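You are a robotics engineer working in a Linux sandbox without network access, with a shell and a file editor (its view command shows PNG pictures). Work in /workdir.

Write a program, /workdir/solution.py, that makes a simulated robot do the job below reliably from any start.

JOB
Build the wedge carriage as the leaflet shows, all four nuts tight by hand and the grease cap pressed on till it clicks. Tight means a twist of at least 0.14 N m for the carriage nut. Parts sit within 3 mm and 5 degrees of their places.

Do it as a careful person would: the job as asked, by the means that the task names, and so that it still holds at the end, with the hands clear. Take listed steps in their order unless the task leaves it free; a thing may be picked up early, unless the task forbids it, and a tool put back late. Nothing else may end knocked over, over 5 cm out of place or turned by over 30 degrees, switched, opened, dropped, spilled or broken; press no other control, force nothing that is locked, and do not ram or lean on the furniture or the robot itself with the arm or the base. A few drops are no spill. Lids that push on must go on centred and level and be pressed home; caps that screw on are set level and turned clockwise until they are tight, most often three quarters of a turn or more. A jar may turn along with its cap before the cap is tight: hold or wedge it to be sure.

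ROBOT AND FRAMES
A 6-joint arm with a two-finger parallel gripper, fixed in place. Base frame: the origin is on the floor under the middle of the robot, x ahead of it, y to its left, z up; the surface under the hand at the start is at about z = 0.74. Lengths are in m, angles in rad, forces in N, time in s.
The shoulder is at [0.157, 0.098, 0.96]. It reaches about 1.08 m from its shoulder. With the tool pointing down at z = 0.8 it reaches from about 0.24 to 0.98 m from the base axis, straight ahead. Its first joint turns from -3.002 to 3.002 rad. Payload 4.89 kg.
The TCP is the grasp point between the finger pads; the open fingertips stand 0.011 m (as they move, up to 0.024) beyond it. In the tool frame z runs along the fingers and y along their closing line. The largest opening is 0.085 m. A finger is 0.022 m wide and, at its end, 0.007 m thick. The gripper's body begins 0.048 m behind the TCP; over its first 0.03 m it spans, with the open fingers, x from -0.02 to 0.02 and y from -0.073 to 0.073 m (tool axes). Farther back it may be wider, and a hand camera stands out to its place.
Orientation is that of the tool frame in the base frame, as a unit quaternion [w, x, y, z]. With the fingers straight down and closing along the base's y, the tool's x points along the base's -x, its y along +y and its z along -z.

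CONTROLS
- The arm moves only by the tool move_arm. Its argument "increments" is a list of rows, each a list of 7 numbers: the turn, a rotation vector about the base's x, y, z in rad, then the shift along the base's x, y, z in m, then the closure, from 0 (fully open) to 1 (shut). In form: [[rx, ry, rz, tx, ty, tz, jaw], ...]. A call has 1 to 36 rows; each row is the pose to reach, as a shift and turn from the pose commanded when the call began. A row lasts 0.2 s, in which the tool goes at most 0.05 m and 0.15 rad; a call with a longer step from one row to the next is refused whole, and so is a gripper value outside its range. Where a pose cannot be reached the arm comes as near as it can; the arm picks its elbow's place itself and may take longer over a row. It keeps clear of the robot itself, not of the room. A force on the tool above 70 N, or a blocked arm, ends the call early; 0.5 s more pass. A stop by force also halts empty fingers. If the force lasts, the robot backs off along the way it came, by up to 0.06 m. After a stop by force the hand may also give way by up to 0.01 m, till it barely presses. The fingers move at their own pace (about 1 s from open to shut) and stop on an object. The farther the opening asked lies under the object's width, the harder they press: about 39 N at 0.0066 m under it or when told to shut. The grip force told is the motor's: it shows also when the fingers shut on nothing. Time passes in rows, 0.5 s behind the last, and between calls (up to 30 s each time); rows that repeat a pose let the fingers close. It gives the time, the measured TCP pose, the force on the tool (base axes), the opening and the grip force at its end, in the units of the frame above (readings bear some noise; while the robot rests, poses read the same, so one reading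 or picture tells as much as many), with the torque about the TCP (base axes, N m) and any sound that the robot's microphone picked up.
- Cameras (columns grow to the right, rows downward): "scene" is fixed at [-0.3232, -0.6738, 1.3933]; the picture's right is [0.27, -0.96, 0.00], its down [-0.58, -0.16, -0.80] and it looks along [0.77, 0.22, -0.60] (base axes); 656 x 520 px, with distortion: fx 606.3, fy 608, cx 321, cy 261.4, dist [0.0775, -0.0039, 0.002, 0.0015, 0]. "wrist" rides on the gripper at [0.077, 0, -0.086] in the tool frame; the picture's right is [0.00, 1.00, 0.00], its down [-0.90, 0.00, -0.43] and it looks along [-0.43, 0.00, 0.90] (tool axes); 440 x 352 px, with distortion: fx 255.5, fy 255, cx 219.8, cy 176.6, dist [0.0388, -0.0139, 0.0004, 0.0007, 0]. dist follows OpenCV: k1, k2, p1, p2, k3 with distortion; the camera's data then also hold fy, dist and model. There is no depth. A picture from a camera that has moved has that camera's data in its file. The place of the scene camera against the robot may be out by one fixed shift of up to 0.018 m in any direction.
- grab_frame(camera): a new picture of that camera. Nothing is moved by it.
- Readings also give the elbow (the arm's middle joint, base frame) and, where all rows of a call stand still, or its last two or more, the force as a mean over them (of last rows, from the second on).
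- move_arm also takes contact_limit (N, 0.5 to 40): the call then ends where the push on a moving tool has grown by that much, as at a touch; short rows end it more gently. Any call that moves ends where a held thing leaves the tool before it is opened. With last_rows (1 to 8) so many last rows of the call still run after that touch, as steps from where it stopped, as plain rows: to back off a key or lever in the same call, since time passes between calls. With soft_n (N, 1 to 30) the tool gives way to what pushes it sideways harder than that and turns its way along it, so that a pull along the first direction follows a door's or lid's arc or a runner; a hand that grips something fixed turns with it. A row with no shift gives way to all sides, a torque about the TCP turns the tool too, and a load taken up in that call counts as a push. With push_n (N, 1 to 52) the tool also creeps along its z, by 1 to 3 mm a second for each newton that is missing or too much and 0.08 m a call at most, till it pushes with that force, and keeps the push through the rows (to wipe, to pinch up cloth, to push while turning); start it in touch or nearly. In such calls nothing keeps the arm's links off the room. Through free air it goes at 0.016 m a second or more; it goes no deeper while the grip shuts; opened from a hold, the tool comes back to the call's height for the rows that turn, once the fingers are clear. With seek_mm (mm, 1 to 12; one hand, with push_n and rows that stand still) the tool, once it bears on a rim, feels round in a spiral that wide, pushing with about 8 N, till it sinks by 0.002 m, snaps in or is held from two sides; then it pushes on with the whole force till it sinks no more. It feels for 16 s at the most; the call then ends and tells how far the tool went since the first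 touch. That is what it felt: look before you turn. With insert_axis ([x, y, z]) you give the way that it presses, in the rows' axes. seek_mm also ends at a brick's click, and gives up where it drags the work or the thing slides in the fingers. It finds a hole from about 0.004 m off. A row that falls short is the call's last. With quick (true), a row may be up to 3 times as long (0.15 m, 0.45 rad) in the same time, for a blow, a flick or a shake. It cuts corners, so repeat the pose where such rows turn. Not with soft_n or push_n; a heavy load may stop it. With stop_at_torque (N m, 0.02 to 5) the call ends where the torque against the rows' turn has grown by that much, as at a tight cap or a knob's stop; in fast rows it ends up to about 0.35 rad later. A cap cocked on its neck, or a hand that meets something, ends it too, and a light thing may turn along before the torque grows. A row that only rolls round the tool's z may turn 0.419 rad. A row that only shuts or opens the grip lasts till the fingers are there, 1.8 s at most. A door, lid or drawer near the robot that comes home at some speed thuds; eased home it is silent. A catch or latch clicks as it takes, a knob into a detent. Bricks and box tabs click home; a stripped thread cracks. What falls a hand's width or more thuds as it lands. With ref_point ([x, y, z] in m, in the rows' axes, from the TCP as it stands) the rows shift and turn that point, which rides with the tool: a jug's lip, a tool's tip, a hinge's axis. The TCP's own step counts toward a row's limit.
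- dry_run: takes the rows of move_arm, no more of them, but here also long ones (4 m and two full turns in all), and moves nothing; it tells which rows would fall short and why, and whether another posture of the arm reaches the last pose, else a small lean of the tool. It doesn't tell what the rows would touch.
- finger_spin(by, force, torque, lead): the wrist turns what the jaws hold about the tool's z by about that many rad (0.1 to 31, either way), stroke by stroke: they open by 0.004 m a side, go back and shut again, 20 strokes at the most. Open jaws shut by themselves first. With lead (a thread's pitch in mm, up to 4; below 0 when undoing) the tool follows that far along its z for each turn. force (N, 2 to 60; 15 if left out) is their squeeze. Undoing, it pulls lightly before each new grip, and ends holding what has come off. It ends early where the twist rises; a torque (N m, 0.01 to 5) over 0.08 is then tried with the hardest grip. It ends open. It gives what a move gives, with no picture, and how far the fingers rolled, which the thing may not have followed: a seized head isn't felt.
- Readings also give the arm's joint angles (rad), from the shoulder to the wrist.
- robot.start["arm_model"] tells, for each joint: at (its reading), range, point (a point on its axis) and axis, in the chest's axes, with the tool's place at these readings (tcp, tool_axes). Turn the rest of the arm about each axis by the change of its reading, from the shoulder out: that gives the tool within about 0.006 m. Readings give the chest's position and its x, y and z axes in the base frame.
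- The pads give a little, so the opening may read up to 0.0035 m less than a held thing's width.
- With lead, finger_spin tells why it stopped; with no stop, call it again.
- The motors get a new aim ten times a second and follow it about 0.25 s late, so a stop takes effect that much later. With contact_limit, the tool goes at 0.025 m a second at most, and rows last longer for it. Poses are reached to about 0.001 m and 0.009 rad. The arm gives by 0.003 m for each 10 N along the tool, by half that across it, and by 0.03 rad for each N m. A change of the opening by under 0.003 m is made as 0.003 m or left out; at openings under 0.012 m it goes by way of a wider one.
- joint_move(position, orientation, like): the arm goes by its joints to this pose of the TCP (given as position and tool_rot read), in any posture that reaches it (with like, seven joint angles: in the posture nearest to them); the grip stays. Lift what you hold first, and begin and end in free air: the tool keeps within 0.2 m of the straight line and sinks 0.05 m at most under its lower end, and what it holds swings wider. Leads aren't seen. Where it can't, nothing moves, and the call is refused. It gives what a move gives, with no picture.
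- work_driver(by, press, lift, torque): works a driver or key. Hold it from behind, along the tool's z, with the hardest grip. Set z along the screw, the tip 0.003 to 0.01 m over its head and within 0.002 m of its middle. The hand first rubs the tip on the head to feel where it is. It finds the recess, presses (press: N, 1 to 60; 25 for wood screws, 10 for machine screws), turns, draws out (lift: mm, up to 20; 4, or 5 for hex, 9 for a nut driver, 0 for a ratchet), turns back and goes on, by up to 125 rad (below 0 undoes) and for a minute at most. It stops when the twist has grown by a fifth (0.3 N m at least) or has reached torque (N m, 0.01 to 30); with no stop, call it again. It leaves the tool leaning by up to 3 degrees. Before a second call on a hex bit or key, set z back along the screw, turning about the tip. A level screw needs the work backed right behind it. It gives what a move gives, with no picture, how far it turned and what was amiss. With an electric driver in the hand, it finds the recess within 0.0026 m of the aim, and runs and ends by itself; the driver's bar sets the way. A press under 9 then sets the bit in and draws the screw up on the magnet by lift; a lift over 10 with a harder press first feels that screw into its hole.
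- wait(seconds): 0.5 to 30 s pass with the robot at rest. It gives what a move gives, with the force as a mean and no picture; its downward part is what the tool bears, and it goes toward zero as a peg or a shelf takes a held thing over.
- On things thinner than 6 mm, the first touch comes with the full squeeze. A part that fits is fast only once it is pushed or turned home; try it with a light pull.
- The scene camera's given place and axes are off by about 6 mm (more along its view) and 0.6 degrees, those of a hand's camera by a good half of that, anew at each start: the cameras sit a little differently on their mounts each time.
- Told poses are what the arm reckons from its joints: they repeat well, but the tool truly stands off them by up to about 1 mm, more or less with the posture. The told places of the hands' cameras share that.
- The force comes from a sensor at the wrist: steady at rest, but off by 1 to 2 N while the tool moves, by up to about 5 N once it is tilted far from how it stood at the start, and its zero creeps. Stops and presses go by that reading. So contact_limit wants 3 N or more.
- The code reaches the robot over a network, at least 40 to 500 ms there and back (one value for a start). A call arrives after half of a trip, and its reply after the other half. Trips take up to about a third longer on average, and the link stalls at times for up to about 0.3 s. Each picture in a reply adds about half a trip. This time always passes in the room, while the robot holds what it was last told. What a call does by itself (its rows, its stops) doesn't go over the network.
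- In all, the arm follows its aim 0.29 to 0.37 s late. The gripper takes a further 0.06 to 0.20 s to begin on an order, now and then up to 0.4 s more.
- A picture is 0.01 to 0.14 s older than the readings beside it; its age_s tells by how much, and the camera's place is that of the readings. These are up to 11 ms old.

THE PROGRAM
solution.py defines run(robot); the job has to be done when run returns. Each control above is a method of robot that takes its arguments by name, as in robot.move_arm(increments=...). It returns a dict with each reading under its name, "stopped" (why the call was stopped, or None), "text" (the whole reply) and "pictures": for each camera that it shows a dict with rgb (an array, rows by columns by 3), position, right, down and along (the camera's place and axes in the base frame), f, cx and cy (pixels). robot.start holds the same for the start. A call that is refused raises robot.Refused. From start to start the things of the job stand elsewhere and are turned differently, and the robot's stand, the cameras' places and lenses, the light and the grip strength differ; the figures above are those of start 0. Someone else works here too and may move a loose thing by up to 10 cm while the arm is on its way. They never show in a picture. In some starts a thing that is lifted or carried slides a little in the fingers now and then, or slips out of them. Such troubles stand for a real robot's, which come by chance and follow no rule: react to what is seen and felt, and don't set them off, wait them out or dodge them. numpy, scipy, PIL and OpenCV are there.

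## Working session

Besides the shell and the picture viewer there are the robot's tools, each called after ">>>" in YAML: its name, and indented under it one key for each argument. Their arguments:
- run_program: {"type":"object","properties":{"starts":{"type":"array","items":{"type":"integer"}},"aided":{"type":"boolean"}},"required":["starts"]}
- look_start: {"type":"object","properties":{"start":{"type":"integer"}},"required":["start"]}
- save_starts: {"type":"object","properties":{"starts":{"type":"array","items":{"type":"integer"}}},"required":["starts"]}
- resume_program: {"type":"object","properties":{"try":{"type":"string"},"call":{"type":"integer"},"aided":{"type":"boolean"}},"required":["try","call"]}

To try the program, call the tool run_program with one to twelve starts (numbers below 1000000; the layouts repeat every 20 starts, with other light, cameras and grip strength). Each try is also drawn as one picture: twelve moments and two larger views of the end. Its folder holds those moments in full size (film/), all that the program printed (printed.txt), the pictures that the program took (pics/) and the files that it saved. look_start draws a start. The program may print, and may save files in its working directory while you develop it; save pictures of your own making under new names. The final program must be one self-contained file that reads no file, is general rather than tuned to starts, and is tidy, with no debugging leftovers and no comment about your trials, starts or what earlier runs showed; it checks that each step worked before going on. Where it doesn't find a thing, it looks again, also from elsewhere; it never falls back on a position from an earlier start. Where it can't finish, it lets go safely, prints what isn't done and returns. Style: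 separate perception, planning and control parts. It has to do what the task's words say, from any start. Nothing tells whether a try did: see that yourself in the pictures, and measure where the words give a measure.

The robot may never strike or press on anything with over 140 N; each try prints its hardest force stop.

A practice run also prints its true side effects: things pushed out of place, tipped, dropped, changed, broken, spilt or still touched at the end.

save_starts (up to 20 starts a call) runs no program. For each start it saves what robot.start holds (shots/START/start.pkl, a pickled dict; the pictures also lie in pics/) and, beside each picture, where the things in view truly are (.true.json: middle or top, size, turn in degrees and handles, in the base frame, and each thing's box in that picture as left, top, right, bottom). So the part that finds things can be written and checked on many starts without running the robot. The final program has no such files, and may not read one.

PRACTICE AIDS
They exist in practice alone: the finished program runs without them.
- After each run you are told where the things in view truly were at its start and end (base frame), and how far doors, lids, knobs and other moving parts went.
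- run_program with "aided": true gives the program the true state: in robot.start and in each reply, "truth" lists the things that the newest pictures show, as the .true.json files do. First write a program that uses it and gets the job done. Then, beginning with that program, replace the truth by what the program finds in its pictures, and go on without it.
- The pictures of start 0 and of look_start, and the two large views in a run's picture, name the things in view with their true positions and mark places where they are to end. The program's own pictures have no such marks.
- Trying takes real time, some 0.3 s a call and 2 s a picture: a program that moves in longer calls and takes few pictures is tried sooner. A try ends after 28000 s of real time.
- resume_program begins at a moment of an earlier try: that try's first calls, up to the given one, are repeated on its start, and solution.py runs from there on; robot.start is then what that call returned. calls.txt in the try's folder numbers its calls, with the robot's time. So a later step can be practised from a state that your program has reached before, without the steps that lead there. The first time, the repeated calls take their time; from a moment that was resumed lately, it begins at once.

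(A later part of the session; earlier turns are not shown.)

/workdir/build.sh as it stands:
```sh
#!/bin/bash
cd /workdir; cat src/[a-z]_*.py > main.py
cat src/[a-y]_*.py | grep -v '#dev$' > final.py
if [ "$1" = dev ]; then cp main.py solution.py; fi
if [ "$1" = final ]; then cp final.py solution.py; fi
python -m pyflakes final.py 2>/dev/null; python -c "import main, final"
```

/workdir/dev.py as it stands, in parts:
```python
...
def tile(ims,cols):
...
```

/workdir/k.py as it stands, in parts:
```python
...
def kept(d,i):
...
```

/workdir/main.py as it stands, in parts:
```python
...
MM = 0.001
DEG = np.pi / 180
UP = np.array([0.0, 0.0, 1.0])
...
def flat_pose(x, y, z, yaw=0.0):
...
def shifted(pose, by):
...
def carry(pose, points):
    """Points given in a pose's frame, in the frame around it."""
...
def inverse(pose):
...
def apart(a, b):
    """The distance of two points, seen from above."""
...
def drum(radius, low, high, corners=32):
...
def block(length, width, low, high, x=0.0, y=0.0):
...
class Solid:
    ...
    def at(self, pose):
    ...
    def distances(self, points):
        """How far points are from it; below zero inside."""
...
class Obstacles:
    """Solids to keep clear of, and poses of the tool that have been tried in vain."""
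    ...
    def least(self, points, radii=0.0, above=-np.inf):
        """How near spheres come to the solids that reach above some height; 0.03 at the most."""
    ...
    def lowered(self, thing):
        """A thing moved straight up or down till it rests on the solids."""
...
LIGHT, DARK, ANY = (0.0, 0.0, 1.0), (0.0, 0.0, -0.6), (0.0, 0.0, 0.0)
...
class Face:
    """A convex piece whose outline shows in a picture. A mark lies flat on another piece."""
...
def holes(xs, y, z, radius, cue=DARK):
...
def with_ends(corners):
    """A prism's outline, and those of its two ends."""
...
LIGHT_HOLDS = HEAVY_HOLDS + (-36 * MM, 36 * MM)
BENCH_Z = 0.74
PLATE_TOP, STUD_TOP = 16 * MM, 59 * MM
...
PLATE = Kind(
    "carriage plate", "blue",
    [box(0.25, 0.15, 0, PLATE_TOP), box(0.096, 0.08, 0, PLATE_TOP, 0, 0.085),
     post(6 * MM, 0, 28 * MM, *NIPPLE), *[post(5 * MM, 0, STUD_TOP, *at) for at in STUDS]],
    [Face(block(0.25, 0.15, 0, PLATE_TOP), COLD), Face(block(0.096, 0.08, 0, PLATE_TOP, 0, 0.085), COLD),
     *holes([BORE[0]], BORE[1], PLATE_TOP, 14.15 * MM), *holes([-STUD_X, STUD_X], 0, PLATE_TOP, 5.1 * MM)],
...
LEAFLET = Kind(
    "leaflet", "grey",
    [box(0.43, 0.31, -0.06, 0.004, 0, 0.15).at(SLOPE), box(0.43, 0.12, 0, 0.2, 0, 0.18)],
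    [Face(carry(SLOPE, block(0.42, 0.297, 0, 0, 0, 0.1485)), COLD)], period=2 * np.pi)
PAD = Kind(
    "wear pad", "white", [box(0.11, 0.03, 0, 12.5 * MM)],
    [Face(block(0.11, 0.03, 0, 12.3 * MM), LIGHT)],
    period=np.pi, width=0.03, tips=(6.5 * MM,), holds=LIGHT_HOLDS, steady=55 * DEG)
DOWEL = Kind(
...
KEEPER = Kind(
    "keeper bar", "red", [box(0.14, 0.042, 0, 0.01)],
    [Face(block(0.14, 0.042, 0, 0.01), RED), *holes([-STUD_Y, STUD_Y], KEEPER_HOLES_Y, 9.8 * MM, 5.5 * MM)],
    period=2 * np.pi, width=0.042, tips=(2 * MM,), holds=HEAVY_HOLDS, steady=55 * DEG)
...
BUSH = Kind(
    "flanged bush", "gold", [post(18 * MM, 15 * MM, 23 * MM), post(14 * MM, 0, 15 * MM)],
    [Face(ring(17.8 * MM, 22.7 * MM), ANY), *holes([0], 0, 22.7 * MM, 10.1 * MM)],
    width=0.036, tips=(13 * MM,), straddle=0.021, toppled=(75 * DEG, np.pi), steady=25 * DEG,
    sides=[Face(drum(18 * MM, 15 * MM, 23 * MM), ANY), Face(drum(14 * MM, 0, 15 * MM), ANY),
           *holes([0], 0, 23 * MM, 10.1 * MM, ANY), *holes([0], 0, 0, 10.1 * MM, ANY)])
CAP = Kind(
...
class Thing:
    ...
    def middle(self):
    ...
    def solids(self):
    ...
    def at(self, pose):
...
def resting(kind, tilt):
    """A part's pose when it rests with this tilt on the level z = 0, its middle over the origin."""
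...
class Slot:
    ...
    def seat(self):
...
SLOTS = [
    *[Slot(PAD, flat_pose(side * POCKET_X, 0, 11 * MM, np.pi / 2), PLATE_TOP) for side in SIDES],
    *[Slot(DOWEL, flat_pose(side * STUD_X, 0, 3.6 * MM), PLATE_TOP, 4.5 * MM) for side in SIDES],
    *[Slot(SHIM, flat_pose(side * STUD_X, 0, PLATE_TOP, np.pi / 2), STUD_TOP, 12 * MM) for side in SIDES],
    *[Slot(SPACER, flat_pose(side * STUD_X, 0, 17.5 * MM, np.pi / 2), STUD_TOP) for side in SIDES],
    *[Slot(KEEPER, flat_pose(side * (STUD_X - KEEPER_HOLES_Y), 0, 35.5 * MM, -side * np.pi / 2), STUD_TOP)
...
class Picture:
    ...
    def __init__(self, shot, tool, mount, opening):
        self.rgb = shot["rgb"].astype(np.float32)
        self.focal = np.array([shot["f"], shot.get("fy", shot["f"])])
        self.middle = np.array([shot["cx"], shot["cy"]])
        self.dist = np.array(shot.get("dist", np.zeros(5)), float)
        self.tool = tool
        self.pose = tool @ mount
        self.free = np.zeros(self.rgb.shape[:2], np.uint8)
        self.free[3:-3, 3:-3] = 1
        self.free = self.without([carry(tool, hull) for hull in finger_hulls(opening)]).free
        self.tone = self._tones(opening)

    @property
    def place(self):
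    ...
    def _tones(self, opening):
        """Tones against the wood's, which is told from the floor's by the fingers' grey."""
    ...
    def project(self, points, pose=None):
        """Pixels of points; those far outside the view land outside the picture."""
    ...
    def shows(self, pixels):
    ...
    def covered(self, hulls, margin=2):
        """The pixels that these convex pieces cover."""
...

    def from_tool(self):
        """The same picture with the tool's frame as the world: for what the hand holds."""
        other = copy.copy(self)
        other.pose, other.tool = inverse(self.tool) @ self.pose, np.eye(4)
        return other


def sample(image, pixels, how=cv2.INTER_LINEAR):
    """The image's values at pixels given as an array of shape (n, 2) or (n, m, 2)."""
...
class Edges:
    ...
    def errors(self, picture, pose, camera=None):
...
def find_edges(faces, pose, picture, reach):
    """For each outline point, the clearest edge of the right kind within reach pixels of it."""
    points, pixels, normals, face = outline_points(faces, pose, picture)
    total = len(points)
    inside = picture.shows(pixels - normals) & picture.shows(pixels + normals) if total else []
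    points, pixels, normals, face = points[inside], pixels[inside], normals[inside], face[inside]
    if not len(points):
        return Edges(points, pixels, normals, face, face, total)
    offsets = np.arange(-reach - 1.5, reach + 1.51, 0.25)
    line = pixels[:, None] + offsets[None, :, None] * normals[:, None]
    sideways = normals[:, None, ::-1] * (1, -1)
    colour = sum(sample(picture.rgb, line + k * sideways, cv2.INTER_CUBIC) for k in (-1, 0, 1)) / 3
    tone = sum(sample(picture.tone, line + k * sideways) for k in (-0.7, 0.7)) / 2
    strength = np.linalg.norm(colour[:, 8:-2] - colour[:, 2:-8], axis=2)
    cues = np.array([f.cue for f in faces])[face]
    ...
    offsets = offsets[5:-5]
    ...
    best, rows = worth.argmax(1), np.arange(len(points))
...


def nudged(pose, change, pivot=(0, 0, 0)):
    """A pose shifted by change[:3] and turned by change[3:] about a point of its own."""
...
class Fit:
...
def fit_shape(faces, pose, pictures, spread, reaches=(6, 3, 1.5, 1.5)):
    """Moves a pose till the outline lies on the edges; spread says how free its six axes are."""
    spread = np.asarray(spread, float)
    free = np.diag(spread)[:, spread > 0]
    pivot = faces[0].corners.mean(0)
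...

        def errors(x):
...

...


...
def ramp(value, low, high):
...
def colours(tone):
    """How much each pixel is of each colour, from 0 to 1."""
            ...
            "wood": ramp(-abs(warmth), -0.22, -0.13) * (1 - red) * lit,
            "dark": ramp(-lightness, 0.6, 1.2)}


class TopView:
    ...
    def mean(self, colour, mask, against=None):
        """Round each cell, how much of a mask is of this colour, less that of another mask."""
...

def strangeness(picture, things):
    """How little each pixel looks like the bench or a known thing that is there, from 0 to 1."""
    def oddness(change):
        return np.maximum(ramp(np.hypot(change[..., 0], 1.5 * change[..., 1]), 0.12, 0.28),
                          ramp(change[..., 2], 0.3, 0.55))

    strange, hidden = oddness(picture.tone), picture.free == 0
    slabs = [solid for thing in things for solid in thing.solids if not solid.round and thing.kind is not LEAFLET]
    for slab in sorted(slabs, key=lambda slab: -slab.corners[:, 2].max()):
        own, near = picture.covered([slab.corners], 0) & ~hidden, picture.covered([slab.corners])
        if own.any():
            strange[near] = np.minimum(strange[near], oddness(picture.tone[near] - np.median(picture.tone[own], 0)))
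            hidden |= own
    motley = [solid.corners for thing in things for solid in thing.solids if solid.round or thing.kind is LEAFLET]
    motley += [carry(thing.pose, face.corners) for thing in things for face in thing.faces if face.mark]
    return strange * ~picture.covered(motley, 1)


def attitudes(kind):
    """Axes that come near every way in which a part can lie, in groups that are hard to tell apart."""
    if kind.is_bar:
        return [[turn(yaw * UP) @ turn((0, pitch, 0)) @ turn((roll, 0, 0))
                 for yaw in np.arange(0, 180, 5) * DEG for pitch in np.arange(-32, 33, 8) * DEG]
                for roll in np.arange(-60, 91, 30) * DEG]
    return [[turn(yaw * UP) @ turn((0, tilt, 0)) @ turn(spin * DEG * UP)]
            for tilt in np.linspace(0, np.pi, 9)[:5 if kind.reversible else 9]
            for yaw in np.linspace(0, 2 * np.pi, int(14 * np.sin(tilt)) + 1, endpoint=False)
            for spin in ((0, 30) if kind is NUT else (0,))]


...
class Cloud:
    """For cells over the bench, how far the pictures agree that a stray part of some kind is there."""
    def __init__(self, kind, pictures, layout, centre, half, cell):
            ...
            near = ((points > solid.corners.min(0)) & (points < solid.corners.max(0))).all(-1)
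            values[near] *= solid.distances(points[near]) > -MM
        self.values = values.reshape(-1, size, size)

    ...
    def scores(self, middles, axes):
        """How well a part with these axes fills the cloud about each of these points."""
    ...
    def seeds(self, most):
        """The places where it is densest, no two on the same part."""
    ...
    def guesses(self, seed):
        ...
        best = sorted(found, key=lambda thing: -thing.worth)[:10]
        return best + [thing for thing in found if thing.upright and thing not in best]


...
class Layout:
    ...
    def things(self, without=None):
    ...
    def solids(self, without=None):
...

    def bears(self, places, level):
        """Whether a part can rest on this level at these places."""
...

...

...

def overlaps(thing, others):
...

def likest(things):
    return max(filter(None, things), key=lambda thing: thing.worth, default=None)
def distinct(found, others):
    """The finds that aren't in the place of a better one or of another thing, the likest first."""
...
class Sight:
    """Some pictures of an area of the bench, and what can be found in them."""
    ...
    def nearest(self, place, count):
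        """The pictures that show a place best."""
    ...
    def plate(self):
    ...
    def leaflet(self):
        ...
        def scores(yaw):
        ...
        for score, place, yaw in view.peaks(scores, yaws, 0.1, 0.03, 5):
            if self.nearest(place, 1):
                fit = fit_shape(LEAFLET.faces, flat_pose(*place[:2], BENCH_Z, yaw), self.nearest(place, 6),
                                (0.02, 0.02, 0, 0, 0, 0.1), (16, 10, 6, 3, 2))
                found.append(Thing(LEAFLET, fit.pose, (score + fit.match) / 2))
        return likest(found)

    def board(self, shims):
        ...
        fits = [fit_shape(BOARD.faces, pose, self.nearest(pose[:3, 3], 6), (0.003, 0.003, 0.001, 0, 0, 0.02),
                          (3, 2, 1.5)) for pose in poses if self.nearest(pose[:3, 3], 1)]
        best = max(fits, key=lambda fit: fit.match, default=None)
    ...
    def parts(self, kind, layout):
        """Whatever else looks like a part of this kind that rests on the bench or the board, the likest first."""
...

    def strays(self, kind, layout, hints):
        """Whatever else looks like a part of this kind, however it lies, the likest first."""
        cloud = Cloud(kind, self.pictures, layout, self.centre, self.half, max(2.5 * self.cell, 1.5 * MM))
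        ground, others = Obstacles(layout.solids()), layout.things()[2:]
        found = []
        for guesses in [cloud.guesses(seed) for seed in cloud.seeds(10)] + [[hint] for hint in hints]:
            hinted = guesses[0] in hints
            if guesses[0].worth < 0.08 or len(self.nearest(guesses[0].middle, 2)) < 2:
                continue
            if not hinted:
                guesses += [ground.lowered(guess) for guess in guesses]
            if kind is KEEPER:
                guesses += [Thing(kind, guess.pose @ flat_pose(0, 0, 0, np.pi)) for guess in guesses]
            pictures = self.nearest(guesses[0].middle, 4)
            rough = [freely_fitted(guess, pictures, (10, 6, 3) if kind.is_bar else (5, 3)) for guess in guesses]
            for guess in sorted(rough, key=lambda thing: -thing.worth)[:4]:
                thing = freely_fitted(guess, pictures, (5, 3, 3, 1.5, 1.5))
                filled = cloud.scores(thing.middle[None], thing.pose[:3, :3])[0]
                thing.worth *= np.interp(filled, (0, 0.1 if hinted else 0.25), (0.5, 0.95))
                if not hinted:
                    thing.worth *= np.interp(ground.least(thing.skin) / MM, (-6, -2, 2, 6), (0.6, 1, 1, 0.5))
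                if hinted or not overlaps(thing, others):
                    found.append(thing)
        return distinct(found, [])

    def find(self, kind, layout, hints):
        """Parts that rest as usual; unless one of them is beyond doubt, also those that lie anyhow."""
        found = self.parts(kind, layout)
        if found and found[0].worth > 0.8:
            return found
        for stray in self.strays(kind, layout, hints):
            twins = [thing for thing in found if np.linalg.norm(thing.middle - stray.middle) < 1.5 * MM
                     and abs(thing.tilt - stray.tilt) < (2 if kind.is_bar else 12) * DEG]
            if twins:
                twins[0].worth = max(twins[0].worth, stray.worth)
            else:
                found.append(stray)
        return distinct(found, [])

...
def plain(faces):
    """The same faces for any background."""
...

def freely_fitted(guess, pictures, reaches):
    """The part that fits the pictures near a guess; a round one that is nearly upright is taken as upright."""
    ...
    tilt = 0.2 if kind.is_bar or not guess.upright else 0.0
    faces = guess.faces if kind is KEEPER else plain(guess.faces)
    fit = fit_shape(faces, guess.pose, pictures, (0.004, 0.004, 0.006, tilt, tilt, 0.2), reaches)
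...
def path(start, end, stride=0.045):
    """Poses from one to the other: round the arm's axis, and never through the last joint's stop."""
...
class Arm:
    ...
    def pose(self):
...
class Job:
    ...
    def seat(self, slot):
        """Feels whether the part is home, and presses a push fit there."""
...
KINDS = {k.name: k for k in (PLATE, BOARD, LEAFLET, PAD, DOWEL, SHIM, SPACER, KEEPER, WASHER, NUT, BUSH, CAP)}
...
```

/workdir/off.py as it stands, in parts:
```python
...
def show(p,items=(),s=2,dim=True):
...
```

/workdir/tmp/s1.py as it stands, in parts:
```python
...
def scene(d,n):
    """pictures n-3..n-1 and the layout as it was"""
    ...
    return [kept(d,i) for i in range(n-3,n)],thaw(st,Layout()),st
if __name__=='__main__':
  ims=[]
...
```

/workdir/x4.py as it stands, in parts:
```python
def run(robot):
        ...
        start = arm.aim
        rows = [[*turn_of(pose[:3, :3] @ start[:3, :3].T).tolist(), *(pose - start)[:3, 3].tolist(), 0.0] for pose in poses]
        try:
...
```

View /workdir/tmp/a.png

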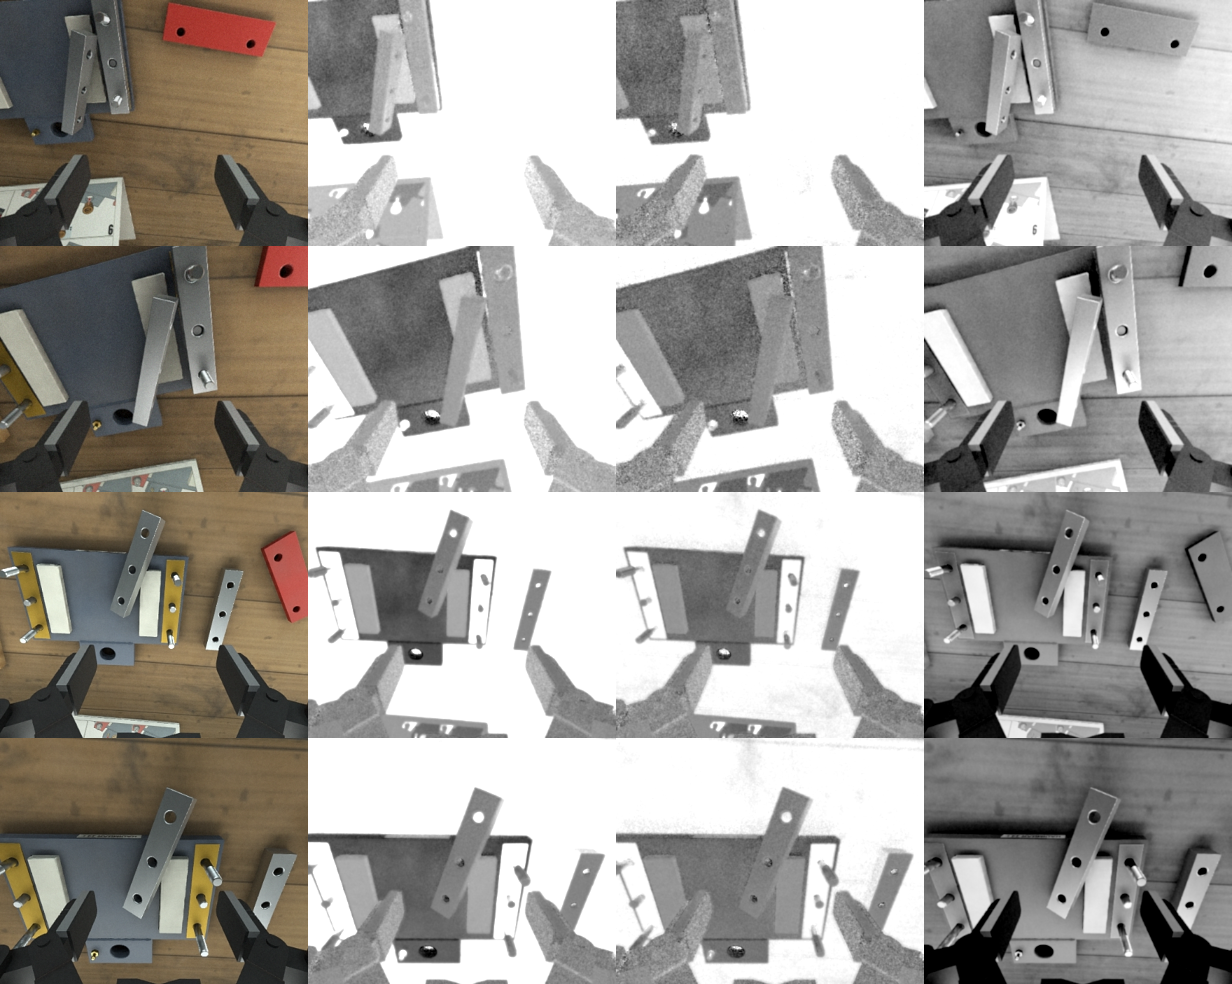

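```bash
cd /workdir; cat > tmp/mk.py <<'E'
"""collects stray searches with truth into tmp/cases.pkl"""
from s1 import *
import re
cases=[]
for d in sorted(sum([glob.glob('runs/'+a) for a in sys.argv[1:]],[])):
    seen={}; dropped=None; last=None
    for line in open(d+'/notes.txt'):
        if ' DROP ' in line or 'slipped' in line: dropped=True
        if 'SLOT' in line: dropped=False
        m=re.match(r'\[(\d+)s p(\d+)\]\s+search (.*?) (0\.\d+) (.*)',line)
        if not m or not dropped: continue
        n,kind,dist=int(m[2]),KINDS[m[3]],float(m[4])
        tr=[(np.array(eval(a)),float(b)) for a,b in re.findall(r'(\([^)]*\))@(\d+)',m[5].split('TRUE')[-1])] if 'TRUE' in m[5] else []
        if not os.path.exists(f'{d}/kept/{n-1}.state'): continue
        P=[kept(d,i) for i in range(n-3,n)]
        A=sum(np.eye(3)-np.outer(p.tool[:3,2],p.tool[:3,2]) for p in P)
        ends=[p.tool[:3,3]+dist*p.tool[:3,2] for p in P]; place=np.median(ends,0)
        if max(apart(e,place) for e in ends)>0.03: continue
        st=pickle.load(open(f'{d}/kept/{n-1}.state','rb'))
        known=[carry(pose,(0,0,KINDS[k].height/2)) for k,pose,w in st['loose'] if k==kind.name]+[carry(st['fixed'][0][1]@SLOTS[i].pose,(0,0,kind.height/2)) for i in st['filled'] if SLOTS[i].kind is kind]
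        tr=[t for t in tr if all(np.linalg.norm(t[0]-k)>0.008 for k in known) and apart(t[0],place)<(0.16 if dist>0.1 else 0.03)]
        if not tr: continue
        key=(kind.name,dist,tuple(np.round(tr[-1][0],2)),round(tr[-1][1]/10))
        seen[key]=seen.get(key,0)+1
        if seen[key]<=2: cases.append(dict(d=d,n=n,kind=kind.name,dist=dist,place=place,true=tr[-1]))
pickle.dump(cases,open('tmp/cases.pkl','wb')); print(len(cases))
E
cat > tmp/ev.py <<'E'
from s1 import *
from multiprocessing import Pool
cases=pickle.load(open('tmp/cases.pkl','rb'))
def solve(c):
    P,l,st=scene(c['d'],c['n']); kind=KINDS[c['kind']]
    half,cell=(0.22,0.0012) if c['dist']>0.1 else (0.11,0.0007) if kind.is_bar else (0.055,0.0007)
    seats=[l.plate.pose@s.pose for s in SLOTS if s.kind is kind and s not in l.filled][:1]
    slot=[s for s in SLOTS if s.kind is kind and s not in l.filled][0]
    hints=[Thing(kind,shifted(seat,h*UP)) for seat in seats for h in (0,slot.short) if apart(seat[:,3],c['place'])<half/2]
    return Sight(P,c['place'],half,cell).find(kind,l,hints),P,l
def one(i):
    c=cases[i]; t0=time.time(); F,P,l=solve(c); at,tilt=c['true']; kind=KINDS[c['kind']]
    if kind.reversible: tilt=min(tilt,180-tilt)
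    near=[t for t in F if np.linalg.norm(t.middle-at)<0.012]
    other=max([t.worth for t in F if t not in near],default=0)
    if not near: return i,0,99,99,other,time.time()-t0
    t=near[0]; return i,t.worth,np.linalg.norm(t.middle-at)*1000,t.tilt/DEG-tilt,other,time.time()-t0
if __name__=='__main__':
    idx=[i for i,c in enumerate(cases) if len(sys.argv)<2 or any(a in c['kind'] or a==str(i) for a in sys.argv[1:])]
    R=Pool(2).map(one,idx,1); bad=0
    for i,w,e,dt,o,T in R:
        c=cases[i]; close=c['dist']<0.1
        ok=w>(0.62 if close else 0.45) and e<(2.6 if close else 6) and abs(dt)<(12 if close else 40) and o<w
        bad+=not ok
        if not ok or len(idx)<12: print(f"{i} {c['d'][-3:]}:{c['n']} {c['kind'][-6:]} {c['dist']} z{c['true'][0][2]:.3f}@{c['true'][1]:.0f} w{w:.2f} e{e:.1f} dt{dt:.0f} other{o:.2f}")
    print(bad,'of',len(R),'mean w',np.mean([r[1] for r in R]).round(3),'mean other',np.mean([r[4] for r in R]).round(3),'time',np.mean([r[5] for r in R]).round(1))
E
./build.sh; python tmp/mk.py '021*' '020*'; time python tmp/ev.py
```

```text
156
27 301:452 d bush 0.06 z0.751@180 w0.41 e1.4 dt-13 other0.09
43 305:131 el pin 0.06 z0.745@90 w0.61 e1.3 dt-0 other0.33
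46 305:141 el pin 0.06 z0.745@90 w0.61 e0.4 dt-0 other0.30
56 305:282 er bar 0.19 z0.765@0 w0.30 e1.5 dt67 other0.43
68 305:404 nut 0.19 z0.804@0 w0.44 e0.3 dt0 other0.41
69 305:407 nut 0.06 z0.804@0 w0.40 e0.5 dt0 other0.26
70 305:425 nut 0.06 z0.804@0 w0.39 e0.3 dt0 other0.29
72 305:437 d bush 0.19 z0.758@154 w0.54 e4.0 dt-56 other0.26
73 305:440 d bush 0.06 z0.758@154 w0.45 e3.5 dt-79 other0.30
78 306:69 ar pad 0.19 z0.753@7 w0.57 e7.0 dt-7 other0.63
79 306:72 ar pad 0.08 z0.753@7 w0.80 e3.9 dt26 other0.40
95 306:183 er bar 0.19 z0.777@78 w0.00 e99.0 dt99 other0.35
96 306:186 er bar 0.19 z0.777@78 w0.00 e99.0 dt99 other0.25
105 306:333 d bush 0.06 z0.762@9 w0.59 e0.4 dt-9 other0.34
119 309:140 er bar 0.19 z0.770@24 w0.00 e99.0 dt99 other0.43
120 309:143 er bar 0.08 z0.770@24 w0.48 e0.4 dt18 other0.29
121 309:152 er bar 0.19 z0.770@24 w0.00 e99.0 dt99 other0.29
126 309:293 d bush 0.06 z0.751@180 w0.44 e6.7 dt-105 other0.23
141 319:140 s shim 0.08 z0.750@46 w0.48 e3.5 dt16 other0.48
143 319:149 s shim 0.08 z0.741@0 w0.45 e5.5 dt19 other0.48
144 319:152 s shim 0.08 z0.741@0 w0.45 e5.9 dt19 other0.37
145 319:158 s shim 0.19 z0.741@0 w0.00 e99.0 dt99 other0.37
148 319:478 d bush 0.06 z0.751@180 w0.39 e3.7 dt0 other0.00
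150 319:487 d bush 0.06 z0.751@180 w0.43 e3.9 dt0 other0.00
153 319:497 d bush 0.19 z0.762@31 w0.41 e7.7 dt138 other0.32
154 319:500 d bush 0.06 z0.762@31 w0.00 e99.0 dt99 other0.29
155 319:591 d bush 0.19 z0.762@31 w0.15 e9.1 dt62 other0.28
27 of 156 mean w 0.759 mean other 0.318 time 3.6
real	4m38.836s
user	9m8.351s
sys	0m3.206s
```

```bash
cd /workdir; cat > tmp/vw.py <<'E'
from ev import *
def draw(i):
    c=cases[i]; F,P,l=solve(c); at=c['true'][0]; kind=KINDS[c['kind']]
    F=[t for t in F if np.linalg.norm(t.middle-at)<0.02][:1]; out=[]
    for p in P:
        s=2 if kind.is_bar and c['dist']>0.1 else 1 if kind.is_bar else 3
        im=show(p,[(t.faces,t.pose) for t in F],s,False); u=(p.project([at])[0]*s).astype(int)
        im=cv2.copyMakeBorder(im,200,200,200,200,0); u=np.clip(u,-90,[440*s+90,352*s+90])+200
        im=im[u[1]-100:u[1]+100,u[0]-100:u[0]+100].copy(); cv2.putText(im,f"{i} {F[0].worth:.2f}@{F[0].tilt/DEG:.0f}" if F else str(i),(3,14),0,0.5,(0,255,255),1); out.append(im)
    return out
if __name__=='__main__':
    cv2.imwrite('tmp/a.png',tile(sum(Pool(2).map(draw,[int(a) for a in sys.argv[1:]],1),[]),6))
E
python tmp/vw.py 27 73 126 148 141 143 79 69
```

```text
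(no output)
```

View /workdir/tmp/a.png

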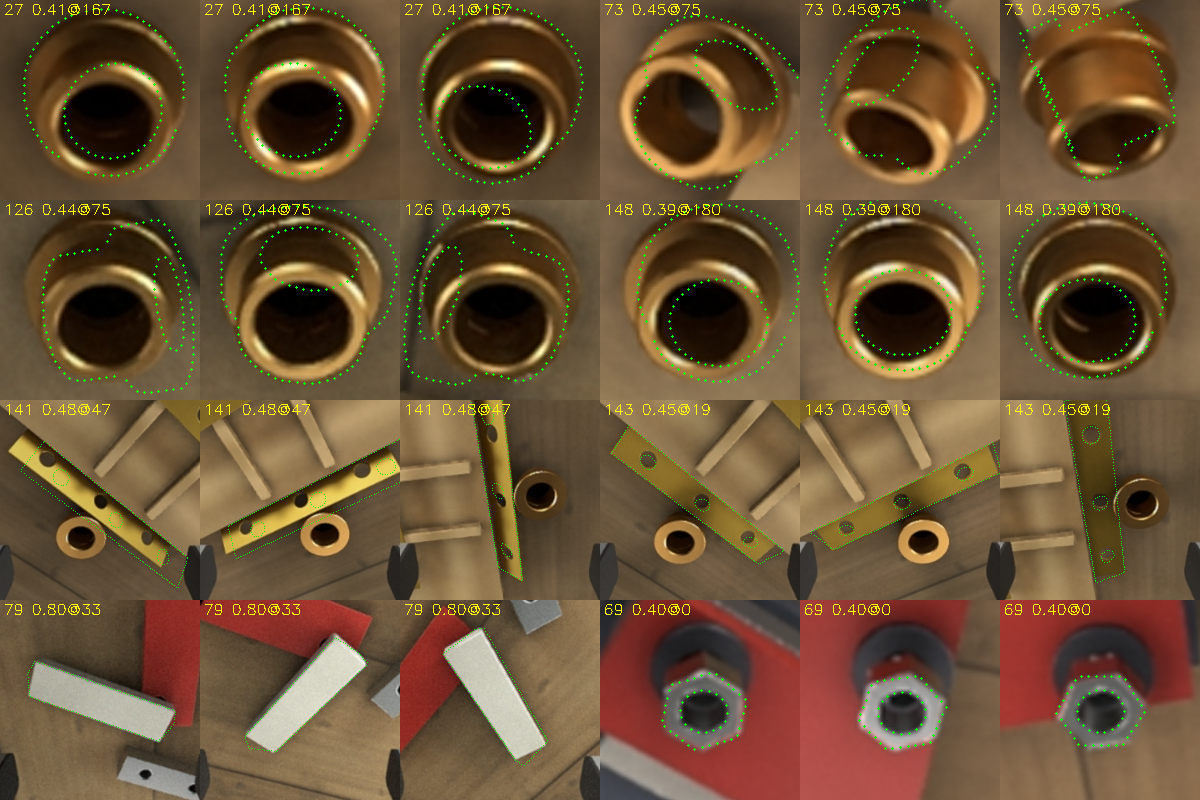

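```bash
cd /workdir; cat > tmp/ed.py <<'E'
def sub(f,a,b,n=1):
    s=open(f).read(); assert s.count(a)>=1,(f,a)
    if n==1: assert s.count(a)==1,(f,a,s.count(a))
    open(f,'w').write(s.replace(a,b))
def cut(f,a,b,new):
    """replaces from a up to (not including) b"""
    s=open(f).read(); assert s.count(a)==1,(f,a,s.count(a)); i=s.index(a); j=s.index(b,i+1) if b else len(s)
    open(f,'w').write(s[:i]+new+s[j:])
A,B,C,D,E_,F,Z=['/workdir/src/'+n+'.py' for n in 'a_parts b_see c_find d_plan e_arm f_job z_dev'.split()]
E
cd tmp; python - <<'E'
from ed import *
sub(B,'''        self.tone = self._tones(opening)
''','''        self.tone = self._tones(opening)
        self.relief = np.full(self.free.shape, -1, np.float32)      # the height of the known thing at each pixel
''')
sub(B,'''    def from_tool(self):''','''    def among(self, things):
        """The same picture, knowing that these things hide what is lower down."""
        other = copy.copy(self)
        other.relief = self.relief.copy()
        layers = [low + share * (high - low) for thing in things if thing.kind is not LEAFLET for solid in thing.solids
                  for low, high in [np.split(solid.corners, 2)] for share in np.linspace(0, 1, 6)]
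        for layer in sorted(layers, key=lambda layer: layer[:, 2].min()):
            outline = cv2.convexHull(np.round(self.project(layer)).astype(np.int32))
            cv2.fillConvexPoly(other.relief, outline, layer[:, 2].min())
        return other

    def from_tool(self):''')
sub(B,'''    inside = picture.shows(pixels - normals) & picture.shows(pixels + normals) if total else []
''','''    inside = []
    if total:
        hidden = sample(picture.relief, pixels, cv2.INTER_NEAREST) > carry(pose, points)[:, 2] + 4 * MM
        inside = picture.shows(pixels - normals) & picture.shows(pixels + normals) & ~hidden
''')
cut(B,'def strangeness(','def attitudes(','''def strangeness(picture, things):
    """How little each pixel looks like the bench or a known thing that is there, from 0 to 1."""
    def oddness(change, grain):
        return np.maximum(ramp(np.hypot(change[..., 0], 1.5 * change[..., 1]), grain, 2.2 * grain),
                          ramp(change[..., 2], 0.3, 0.55))

    tone = cv2.GaussianBlur(picture.tone, (0, 0), 0.8)
    strange, hidden, areas = oddness(tone, 0.12), picture.free == 0, {}
    slabs = [(solid.corners, thing.kind) for thing in things for solid in thing.solids
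             if not solid.round and thing.kind is not LEAFLET]
    for corners, kind in sorted(slabs, key=lambda slab: -slab[0][:, 2].max()):
        own, near = areas.setdefault(kind, np.zeros((2, *hidden.shape), bool))
        own |= picture.covered([corners], 0) & ~hidden
        near |= picture.covered([corners]) & ~ndimage.binary_erosion(hidden, iterations=2)
        hidden |= own
    for kind, (own, near) in areas.items():
        if own.any():
            change = tone[near] - np.median(tone[own], 0)
            strange[near] = np.minimum(strange[near], oddness(change, 0.055 if kind in (PLATE, PAD) else 0.12))
    motley = [solid.corners for thing in things for solid in thing.solids if solid.round or thing.kind is LEAFLET]
    return strange * ~picture.covered(motley, 1) * np.where(picture.covered(marks(things), 1), colours(tone)["lit"], 1)


def marks(things):
    return [carry(thing.pose, face.corners) for thing in things for face in thing.faces if face.mark]


''')
sub(B,'''            "dark": ramp(-lightness, 0.6, 1.2)}''','''            "lit": lit}''')
E
cd ..; grep -n '"dark"' src/*; ./build.sh; python tmp/s1.py 021_start306:186 021_start309:140 021_start319:500
```

```text
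(no output)
```

View /workdir/tmp/a.png

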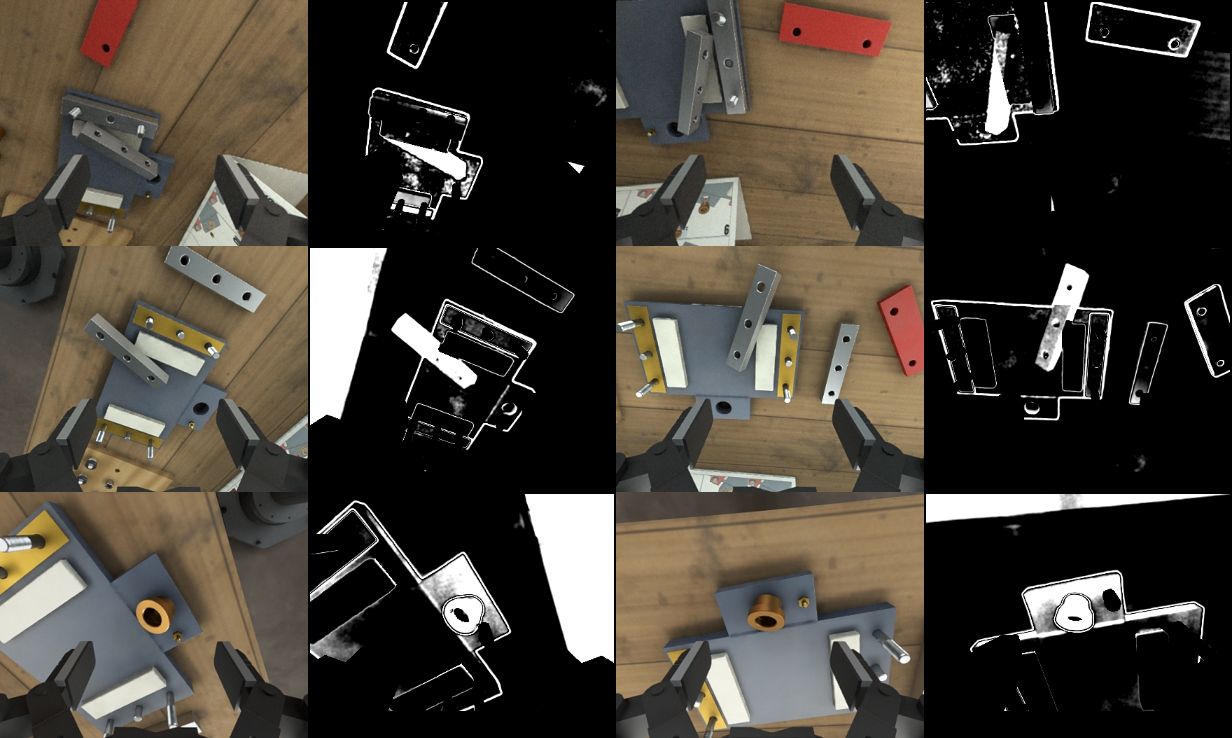

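```bash
cd /workdir/tmp; python - <<'E'
from ed import *
sub(B,'''            change = tone[near] - np.median(tone[own], 0)
''','''            change = np.maximum(tone[near] - np.median(tone[own], 0), 0 if kind is PLATE else -np.inf)
''')
cut(C,'    def strays(self','    def find(self','''    def strays(self, kind, layout, hints):
        """Whatever else looks like a part of this kind, however it lies, the likest first."""
        cloud = Cloud(kind, self.pictures, layout, self.centre, self.half, max(2.5 * self.cell, 1.5 * MM))
        ground = Obstacles(layout.solids())

        def rated(thing):
            """Beside its edges, it counts whether a part is strange there, and whether it rests on something."""
            filled = cloud.scores(thing.middle[None], thing.pose[:3, :3])[0]
            skin = thing.skin
            hovering = ground.least(skin[~layout.in_holes(skin)]) if not layout.in_holes(skin).any() else 0.0
            share = np.interp(filled, (0, 0.25), (0.5, 0.95)) * np.interp(hovering / MM, (-6, -2, 2, 6), (0.6, 1, 1, 0.5))
            if any(alike(thing, hint) for hint in hints):
                share = max(share, np.interp(filled, (0, 0.1), (0.65, 0.95)))
            elif overlaps(thing, layout.things()[2:]):
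                share = 0.0
            return Thing(kind, thing.pose, thing.worth * share)

        found = []
        for guesses in [cloud.guesses(seed) for seed in cloud.seeds(10)] + [[hint] for hint in hints]:
            if guesses[0].worth < 0.08 or len(self.nearest(guesses[0].middle, 2)) < 2:
                continue
            guesses += [ground.lowered(guess) for guess in guesses]
            if kind is KEEPER:
                guesses += [Thing(kind, guess.pose @ flat_pose(0, 0, 0, np.pi)) for guess in guesses]
            pictures = self.nearest(guesses[0].middle, 4)
            rough = [freely_fitted(guess, pictures, (10, 6, 3) if kind.is_bar else (5, 3)) for guess in guesses]
            found += [rated(freely_fitted(guess, pictures, (5, 3, 3, 1.5, 1.5)))
                      for guess in sorted(rough, key=lambda thing: -thing.worth)[:4]]
        dice = np.random.default_rng(0)
        for best in distinct(found, [])[:2]:
            for _ in range(40):
                if 0.25 < best.worth < 0.78:
                    tried = freely_fitted(shaken(best, dice), self.nearest(best.middle, 4), (8, 5, 3, 1.5, 1.5))
                    best = likest([best, rated(tried)])
            found.append(best)
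        return distinct(found, [])

''')
sub(C,'''            twins = [thing for thing in found if np.linalg.norm(thing.middle - stray.middle) < 1.5 * MM
                     and abs(thing.tilt - stray.tilt) < (2 if kind.is_bar else 12) * DEG]
''','''            twins = [thing for thing in found if alike(thing, stray)]
''')
sub(C,'''def likest(things):''','''def alike(thing, other):
    return (np.linalg.norm(thing.middle - other.middle) < 2 * MM
            and abs(thing.tilt - other.tilt) < (2 if thing.kind.is_bar else 12) * DEG)


def likest(things):''')
sub(C,'''def freely_fitted(''','''def shaken(thing, dice):
    """A part's pose changed at random, mostly in the ways that pictures leave in doubt."""
    shifts, turns = ((8, 3, 3), (0.4, 0.08, 0.05)) if thing.kind.is_bar else ((2, 2, 2), (0.4, 0.4, 0.4))
    change = dice.normal(0, [np.array(shifts) * MM, turns]) * dice.uniform(0.3, 1.5) @ thing.pose[:3, :3].T
    return Thing(thing.kind, nudged(thing.pose, change.ravel(), thing.kind.height / 2 * UP))


def freely_fitted(''')
sub(C,'''    def bears(self''','''    def in_holes(self, points):
        """Whether points are down in one of the plate's empty holes and pockets."""
        points = carry(inverse(self.plate.pose), points)
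        hollows = [solid.at(slot.pose) for slot in SLOTS if slot.seat < PLATE_TOP and slot not in self.filled
                   for solid in slot.kind.body[-1:]]
        near = np.min([np.ones(len(points))] + [hollow.distances(points) for hollow in hollows], 0) < 2 * MM
        return near & (points[:, 2] < PLATE_TOP - MM)

    def bears(self''')
sub(C,'''        found = self.parts(kind, layout)
        if found and found[0].worth > 0.8:''','''        self.pictures = [picture.among(layout.things()) for picture in self.pictures]
        found = self.parts(kind, layout)
        if found and found[0].worth > 0.8:''')
sub(C,'''            hovering = ground.least(skin[~layout.in_holes(skin)]) if not layout.in_holes(skin).any() else 0.0
''','''            hovering = 0.0 if layout.in_holes(skin).any() else ground.least(skin)
''')
sub(C,"            skin = thing.skin\n","")
sub(C,"layout.in_holes(skin).any() else ground.least(skin)","layout.in_holes(thing.skin).any() else ground.least(thing.skin)")
sub(B,'''            values[near] *= solid.distances(points[near]) > -MM''','''            values[near] *= (solid.distances(points[near]) > -MM) | layout.in_holes(points[near])''')
sub(A,'''           *holes([0], 0, 23 * MM, 10.1 * MM, ANY), *holes([0], 0, 0, 10.1 * MM, ANY)])''','''           *holes([0], 0, 23 * MM, 10.1 * MM), *holes([0], 0, 0, 10.1 * MM), *holes([0], 0, 0, 13.6 * MM, ANY)])''')
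sub(C,"    faces = guess.faces if kind is KEEPER else plain(guess.faces)","    faces = guess.faces if kind in (KEEPER, BUSH) else plain(guess.faces)")
E
cd ..; ./build.sh; time python tmp/ev.py bush spacer
```

```text
27 301:452 d bush 0.06 z0.751@180 w0.44 e1.0 dt-180 other0.08
73 305:440 d bush 0.06 z0.758@154 w0.46 e3.8 dt-79 other0.22
74 305:443 d bush 0.06 z0.756@74 w0.60 e1.7 dt1 other0.11
75 305:446 d bush 0.06 z0.756@74 w0.62 e1.7 dt1 other0.17
95 306:183 er bar 0.19 z0.777@78 w0.49 e10.9 dt-52 other0.39
126 309:293 d bush 0.06 z0.751@180 w0.47 e1.5 dt-180 other0.18
150 319:487 d bush 0.06 z0.751@180 w0.45 e8.7 dt-132 other0.00
7 of 56 mean w 0.769 mean other 0.227 time 5.9
real	2m48.571s
user	5m28.146s
sys	0m1.150s
```

```bash
cd /workdir; cat > tmp/b1.py <<'E'
from ev import *
ims=[]
for i in (27,126,150):
    c=cases[i]; P,l,st=scene(c['d'],c['n']); at=c['true'][0]
    t=Thing(BUSH,flat_pose(*at[:2],0.74)@resting(BUSH,np.pi))
    fit=fit_shape(t.faces,t.pose,P,(0.002,0.002,0.001,0,0,0),(3,1.5,1.5))
    E=[find_edges(t.faces,fit.pose,p,1.5) for p in P]
    good=np.concatenate([e.face[abs(e.errors(p,fit.pose))<0.9] for e,p in zip(E,P)]); tried=np.concatenate([e.tried for e in E])
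    print(i,round(fit.worth,2),round(fit.match,2),round(fit.seen,2),{int(k):(int((good==k).sum()),int((tried==k).sum())) for k in set(tried)},np.round((fit.pose-t.pose)[:3,3]*1000,1))
    for p,e in zip(P,E):
        s=5; im=show(p,[(t.faces,fit.pose)],s,False); u=(p.project([at])[0]*s).astype(int)
        for q in e.pixels: cv2.circle(im,tuple(np.round((q+0.5)*s-0.5).astype(int).tolist()),1,(0,0,255),-1)
        ims.append(im[u[1]-190:u[1]+190,u[0]-190:u[0]+190])
cv2.imwrite('tmp/a.png',tile(ims[:6],3))
E
python tmp/b1.py
```

```text
27 0.77 0.79 1.0 {0: (98, 130), 1: (62, 69), 3: (93, 112), 4: (111, 153)} [ 0.3  0.4 -1.6]
126 0.78 0.81 1.0 {0: (102, 129), 1: (58, 69), 3: (105, 111), 4: (109, 150)} [ 0.   0.4 -1.1]
150 0.8 0.83 1.0 {0: (98, 131), 1: (58, 69), 3: (106, 114), 4: (126, 153)} [ 0.1  0.5 -1.4]
```

View /workdir/tmp/a.png

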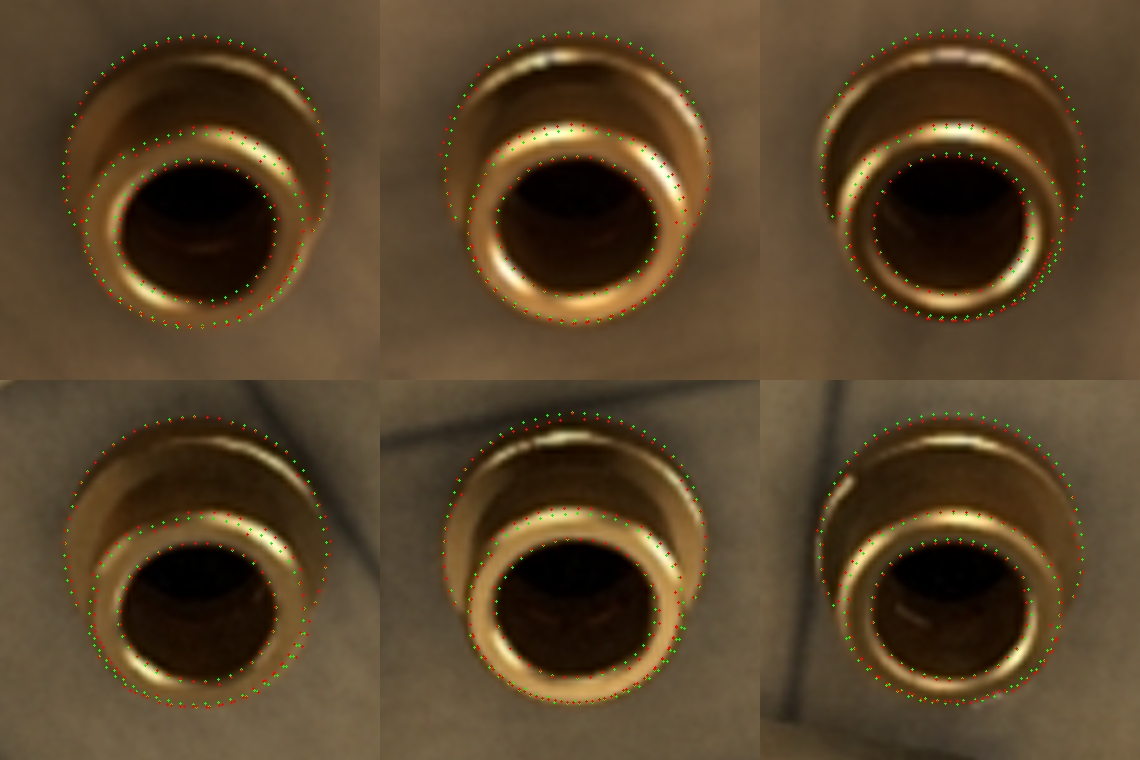

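```bash
cd /workdir/tmp; python - <<'E'
from ed import *
sub(C,'''            pictures = self.nearest(guesses[0].middle, 4)
            rough =''','''            pictures = self.nearest(guesses[0].middle, 4)
            if kind is BUSH:
                guesses += [by_its_bore(guess, pictures) for guess in guesses]
            rough =''')
sub(C,'''def freely_fitted(''','''def by_its_bore(guess, pictures):
    """A dark bore is found from farther off than a shiny outline."""
    bores, tilt = [face for face in guess.faces if face.cue == DARK], 0.3 * (abs(guess.pose[2, 2]) < 0.99)
    return Thing(guess.kind, fit_shape(bores, guess.pose, pictures, (0.006, 0.006, 0.006, tilt, tilt, tilt), (14, 7, 3)).pose)


def freely_fitted(''')
sub(B,"if thing.upright and thing not in best]","if abs(thing.pose[2, 2]) > 0.99 and thing not in best]")
sub(A,'''    sides=[Face(drum(18 * MM, 15 * MM, 23 * MM), ANY), Face(drum(14 * MM, 0, 15 * MM), ANY),
           *holes([0], 0, 23 * MM, 10.1 * MM), *holes([0], 0, 0, 10.1 * MM), *holes([0], 0, 0, 13.6 * MM, ANY)])''','''    sides=[Face(drum(17.8 * MM, 15.5 * MM, 22.5 * MM), ANY), Face(drum(13.8 * MM, 0.5 * MM, 15 * MM), ANY),
           *holes([0], 0, 22.7 * MM, 10.1 * MM), *holes([0], 0, 0, 10.1 * MM), *holes([0], 0, 0, 13.6 * MM, ANY)])''')
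sub(A,'''    period=np.pi, width=0.03, tips=(6.5 * MM,), holds=LIGHT_HOLDS, steady=55 * DEG)''','''    period=np.pi, width=0.03, tips=(6.5 * MM,), holds=LIGHT_HOLDS, steady=55 * DEG,
    sides=with_ends(block(0.11, 0.03, 0, 12.3 * MM)))''')
E
cd ..; ./build.sh; time python tmp/ev.py bush pad shim
```

```text
multiprocessing.pool.RemoteTraceback: 
"""
Traceback (most recent call last):
  File "/workdir/tmp/ev.py", line 12, in one
    c=cases[i]; t0=time.time(); F,P,l=solve(c); at,tilt=c['true']; kind=KINDS[c['kind']]
                                      ~~~~~^^^
  File "/workdir/tmp/ev.py", line 10, in solve
    return Sight(P,c['place'],half,cell).find(kind,l,hints),P,l
           ~~~~~~~~~~~~~~~~~~~~~~~~~~~~~~~~~~^^^^^^^^^^^^^^
  File "/workdir/main.py", line 1071, in find
    for stray in self.strays(kind, layout, hints):
                 ~~~~~~~~~~~^^^^^^^^^^^^^^^^^^^^^
  File "/workdir/main.py", line 1052, in strays
    guesses += [by_its_bore(guess, pictures) for guess in guesses]
                ~~~~~~~~~~~^^^^^^^^^^^^^^^^^
  File "/workdir/main.py", line 1108, in by_its_bore
    return Thing(guess.kind, fit_shape(bores, guess.pose, pictures, (0.006, 0.006, 0.006, tilt, tilt, tilt), (14, 7, 3)).pose)
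                             ~~~~~~~~~^^^^^^^^^^^^^^^^^^^^^^^^^^^^^^^^^^^^^^^^^^^^^^^^^^^^^^^^^^^^^^^^^^^^^^^^^^^^^^^^^^
  File "/workdir/main.py", line 614, in fit_shape
    edges = [find_edges(faces, pose, picture, reach) for picture in pictures]
             ~~~~~~~~~~^^^^^^^^^^^^^^^^^^^^^^^^^^^^^
  File "/workdir/main.py", line 548, in find_edges
    points, pixels, normals, face = outline_points(faces, pose, picture)
    ^^^^^^^^^^^^^^^^^^^^^^^^^^^^^
ValueError: not enough values to unpack (expected 4, got 0)
"""

The above exception was the direct cause of the following exception:

Traceback (most recent call last):
  File "/workdir/tmp/ev.py", line 20, in <module>
    R=Pool(2).map(one,idx,1); bad=0
ValueError: not enough values to unpack (expected 4, got 0)

real	2m21.668s
user	4m39.601s
sys	0m1.576s
```

```bash
cd /workdir/tmp; python - <<'E'
from ed import *
sub(B,"    found = []\n    for index, (face, (corners, pixels))","    found = [(np.zeros((0, 3)), np.zeros((0, 2)), np.zeros((0, 2)), np.zeros(0, int))]\n    for index, (face, (corners, pixels))")
E
cd ..; ./build.sh; time python tmp/ev.py bush pad shim
```

```text
multiprocessing.pool.RemoteTraceback: 
"""
Traceback (most recent call last):
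  File "/workdir/tmp/ev.py", line 12, in one
    c=cases[i]; t0=time.time(); F,P,l=solve(c); at,tilt=c['true']; kind=KINDS[c['kind']]
                                      ~~~~~^^^
  File "/workdir/tmp/ev.py", line 10, in solve
    return Sight(P,c['place'],half,cell).find(kind,l,hints),P,l
           ~~~~~~~~~~~~~~~~~~~~~~~~~~~~~~~~~~^^^^^^^^^^^^^^
  File "/workdir/main.py", line 1071, in find
    for stray in self.strays(kind, layout, hints):
                 ~~~~~~~~~~~^^^^^^^^^^^^^^^^^^^^^
  File "/workdir/main.py", line 1060, in strays
    tried = freely_fitted(shaken(best, dice), self.nearest(best.middle, 4), (8, 5, 3, 1.5, 1.5))
  File "/workdir/main.py", line 1116, in freely_fitted
    fit = fit_shape(faces, guess.pose, pictures, (0.004, 0.004, 0.006, tilt, tilt, 0.2), reaches)
  File "/workdir/main.py", line 622, in fit_shape
    good = np.concatenate([e.face[abs(e.errors(p, pose)) < 0.9] for e, p in zip(edges, pictures)])
ValueError: need at least one array to concatenate
"""

The above exception was the direct cause of the following exception:

Traceback (most recent call last):
  File "/workdir/tmp/ev.py", line 20, in <module>
    R=Pool(2).map(one,idx,1); bad=0
ValueError: need at least one array to concatenate

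real	4m24.348s
user	8m33.712s
sys	0m1.997s
```

```bash
cd /workdir/tmp; python - <<'E'
from ed import *
sub(B,'''    spread = np.asarray(spread, float)
    free =''','''    if not pictures:
        return Fit(pose, 0.0, 0.0, 0.0, 0)
    spread = np.asarray(spread, float)
    free =''')
sub(C,'''            if self.nearest(place, 1):
                fit = fit_shape(LEAFLET.faces, flat_pose(*place[:2], BENCH_Z, yaw), self.nearest(place, 6),
                                (0.02, 0.02, 0, 0, 0, 0.1), (16, 10, 6, 3, 2))
                found.append(Thing(LEAFLET, fit.pose, (score + fit.match) / 2))
''','''            fit = fit_shape(LEAFLET.faces, flat_pose(*place[:2], BENCH_Z, yaw), self.nearest(place, 6),
                            (0.02, 0.02, 0, 0, 0, 0.1), (16, 10, 6, 3, 2))
            found.append(Thing(LEAFLET, fit.pose, (score + fit.match) / 2))
''')
sub(C," for pose in poses if self.nearest(pose[:3, 3], 1)]"," for pose in poses]")
E
cd ..; ./build.sh; time python tmp/ev.py bush pad shim
```

```text
78 306:69 ar pad 0.19 z0.753@7 w0.57 e6.9 dt-7 other0.62
1 of 79 mean w 0.872 mean other 0.311 time 6.7
real	4m26.808s
user	8m40.160s
sys	0m2.042s
```

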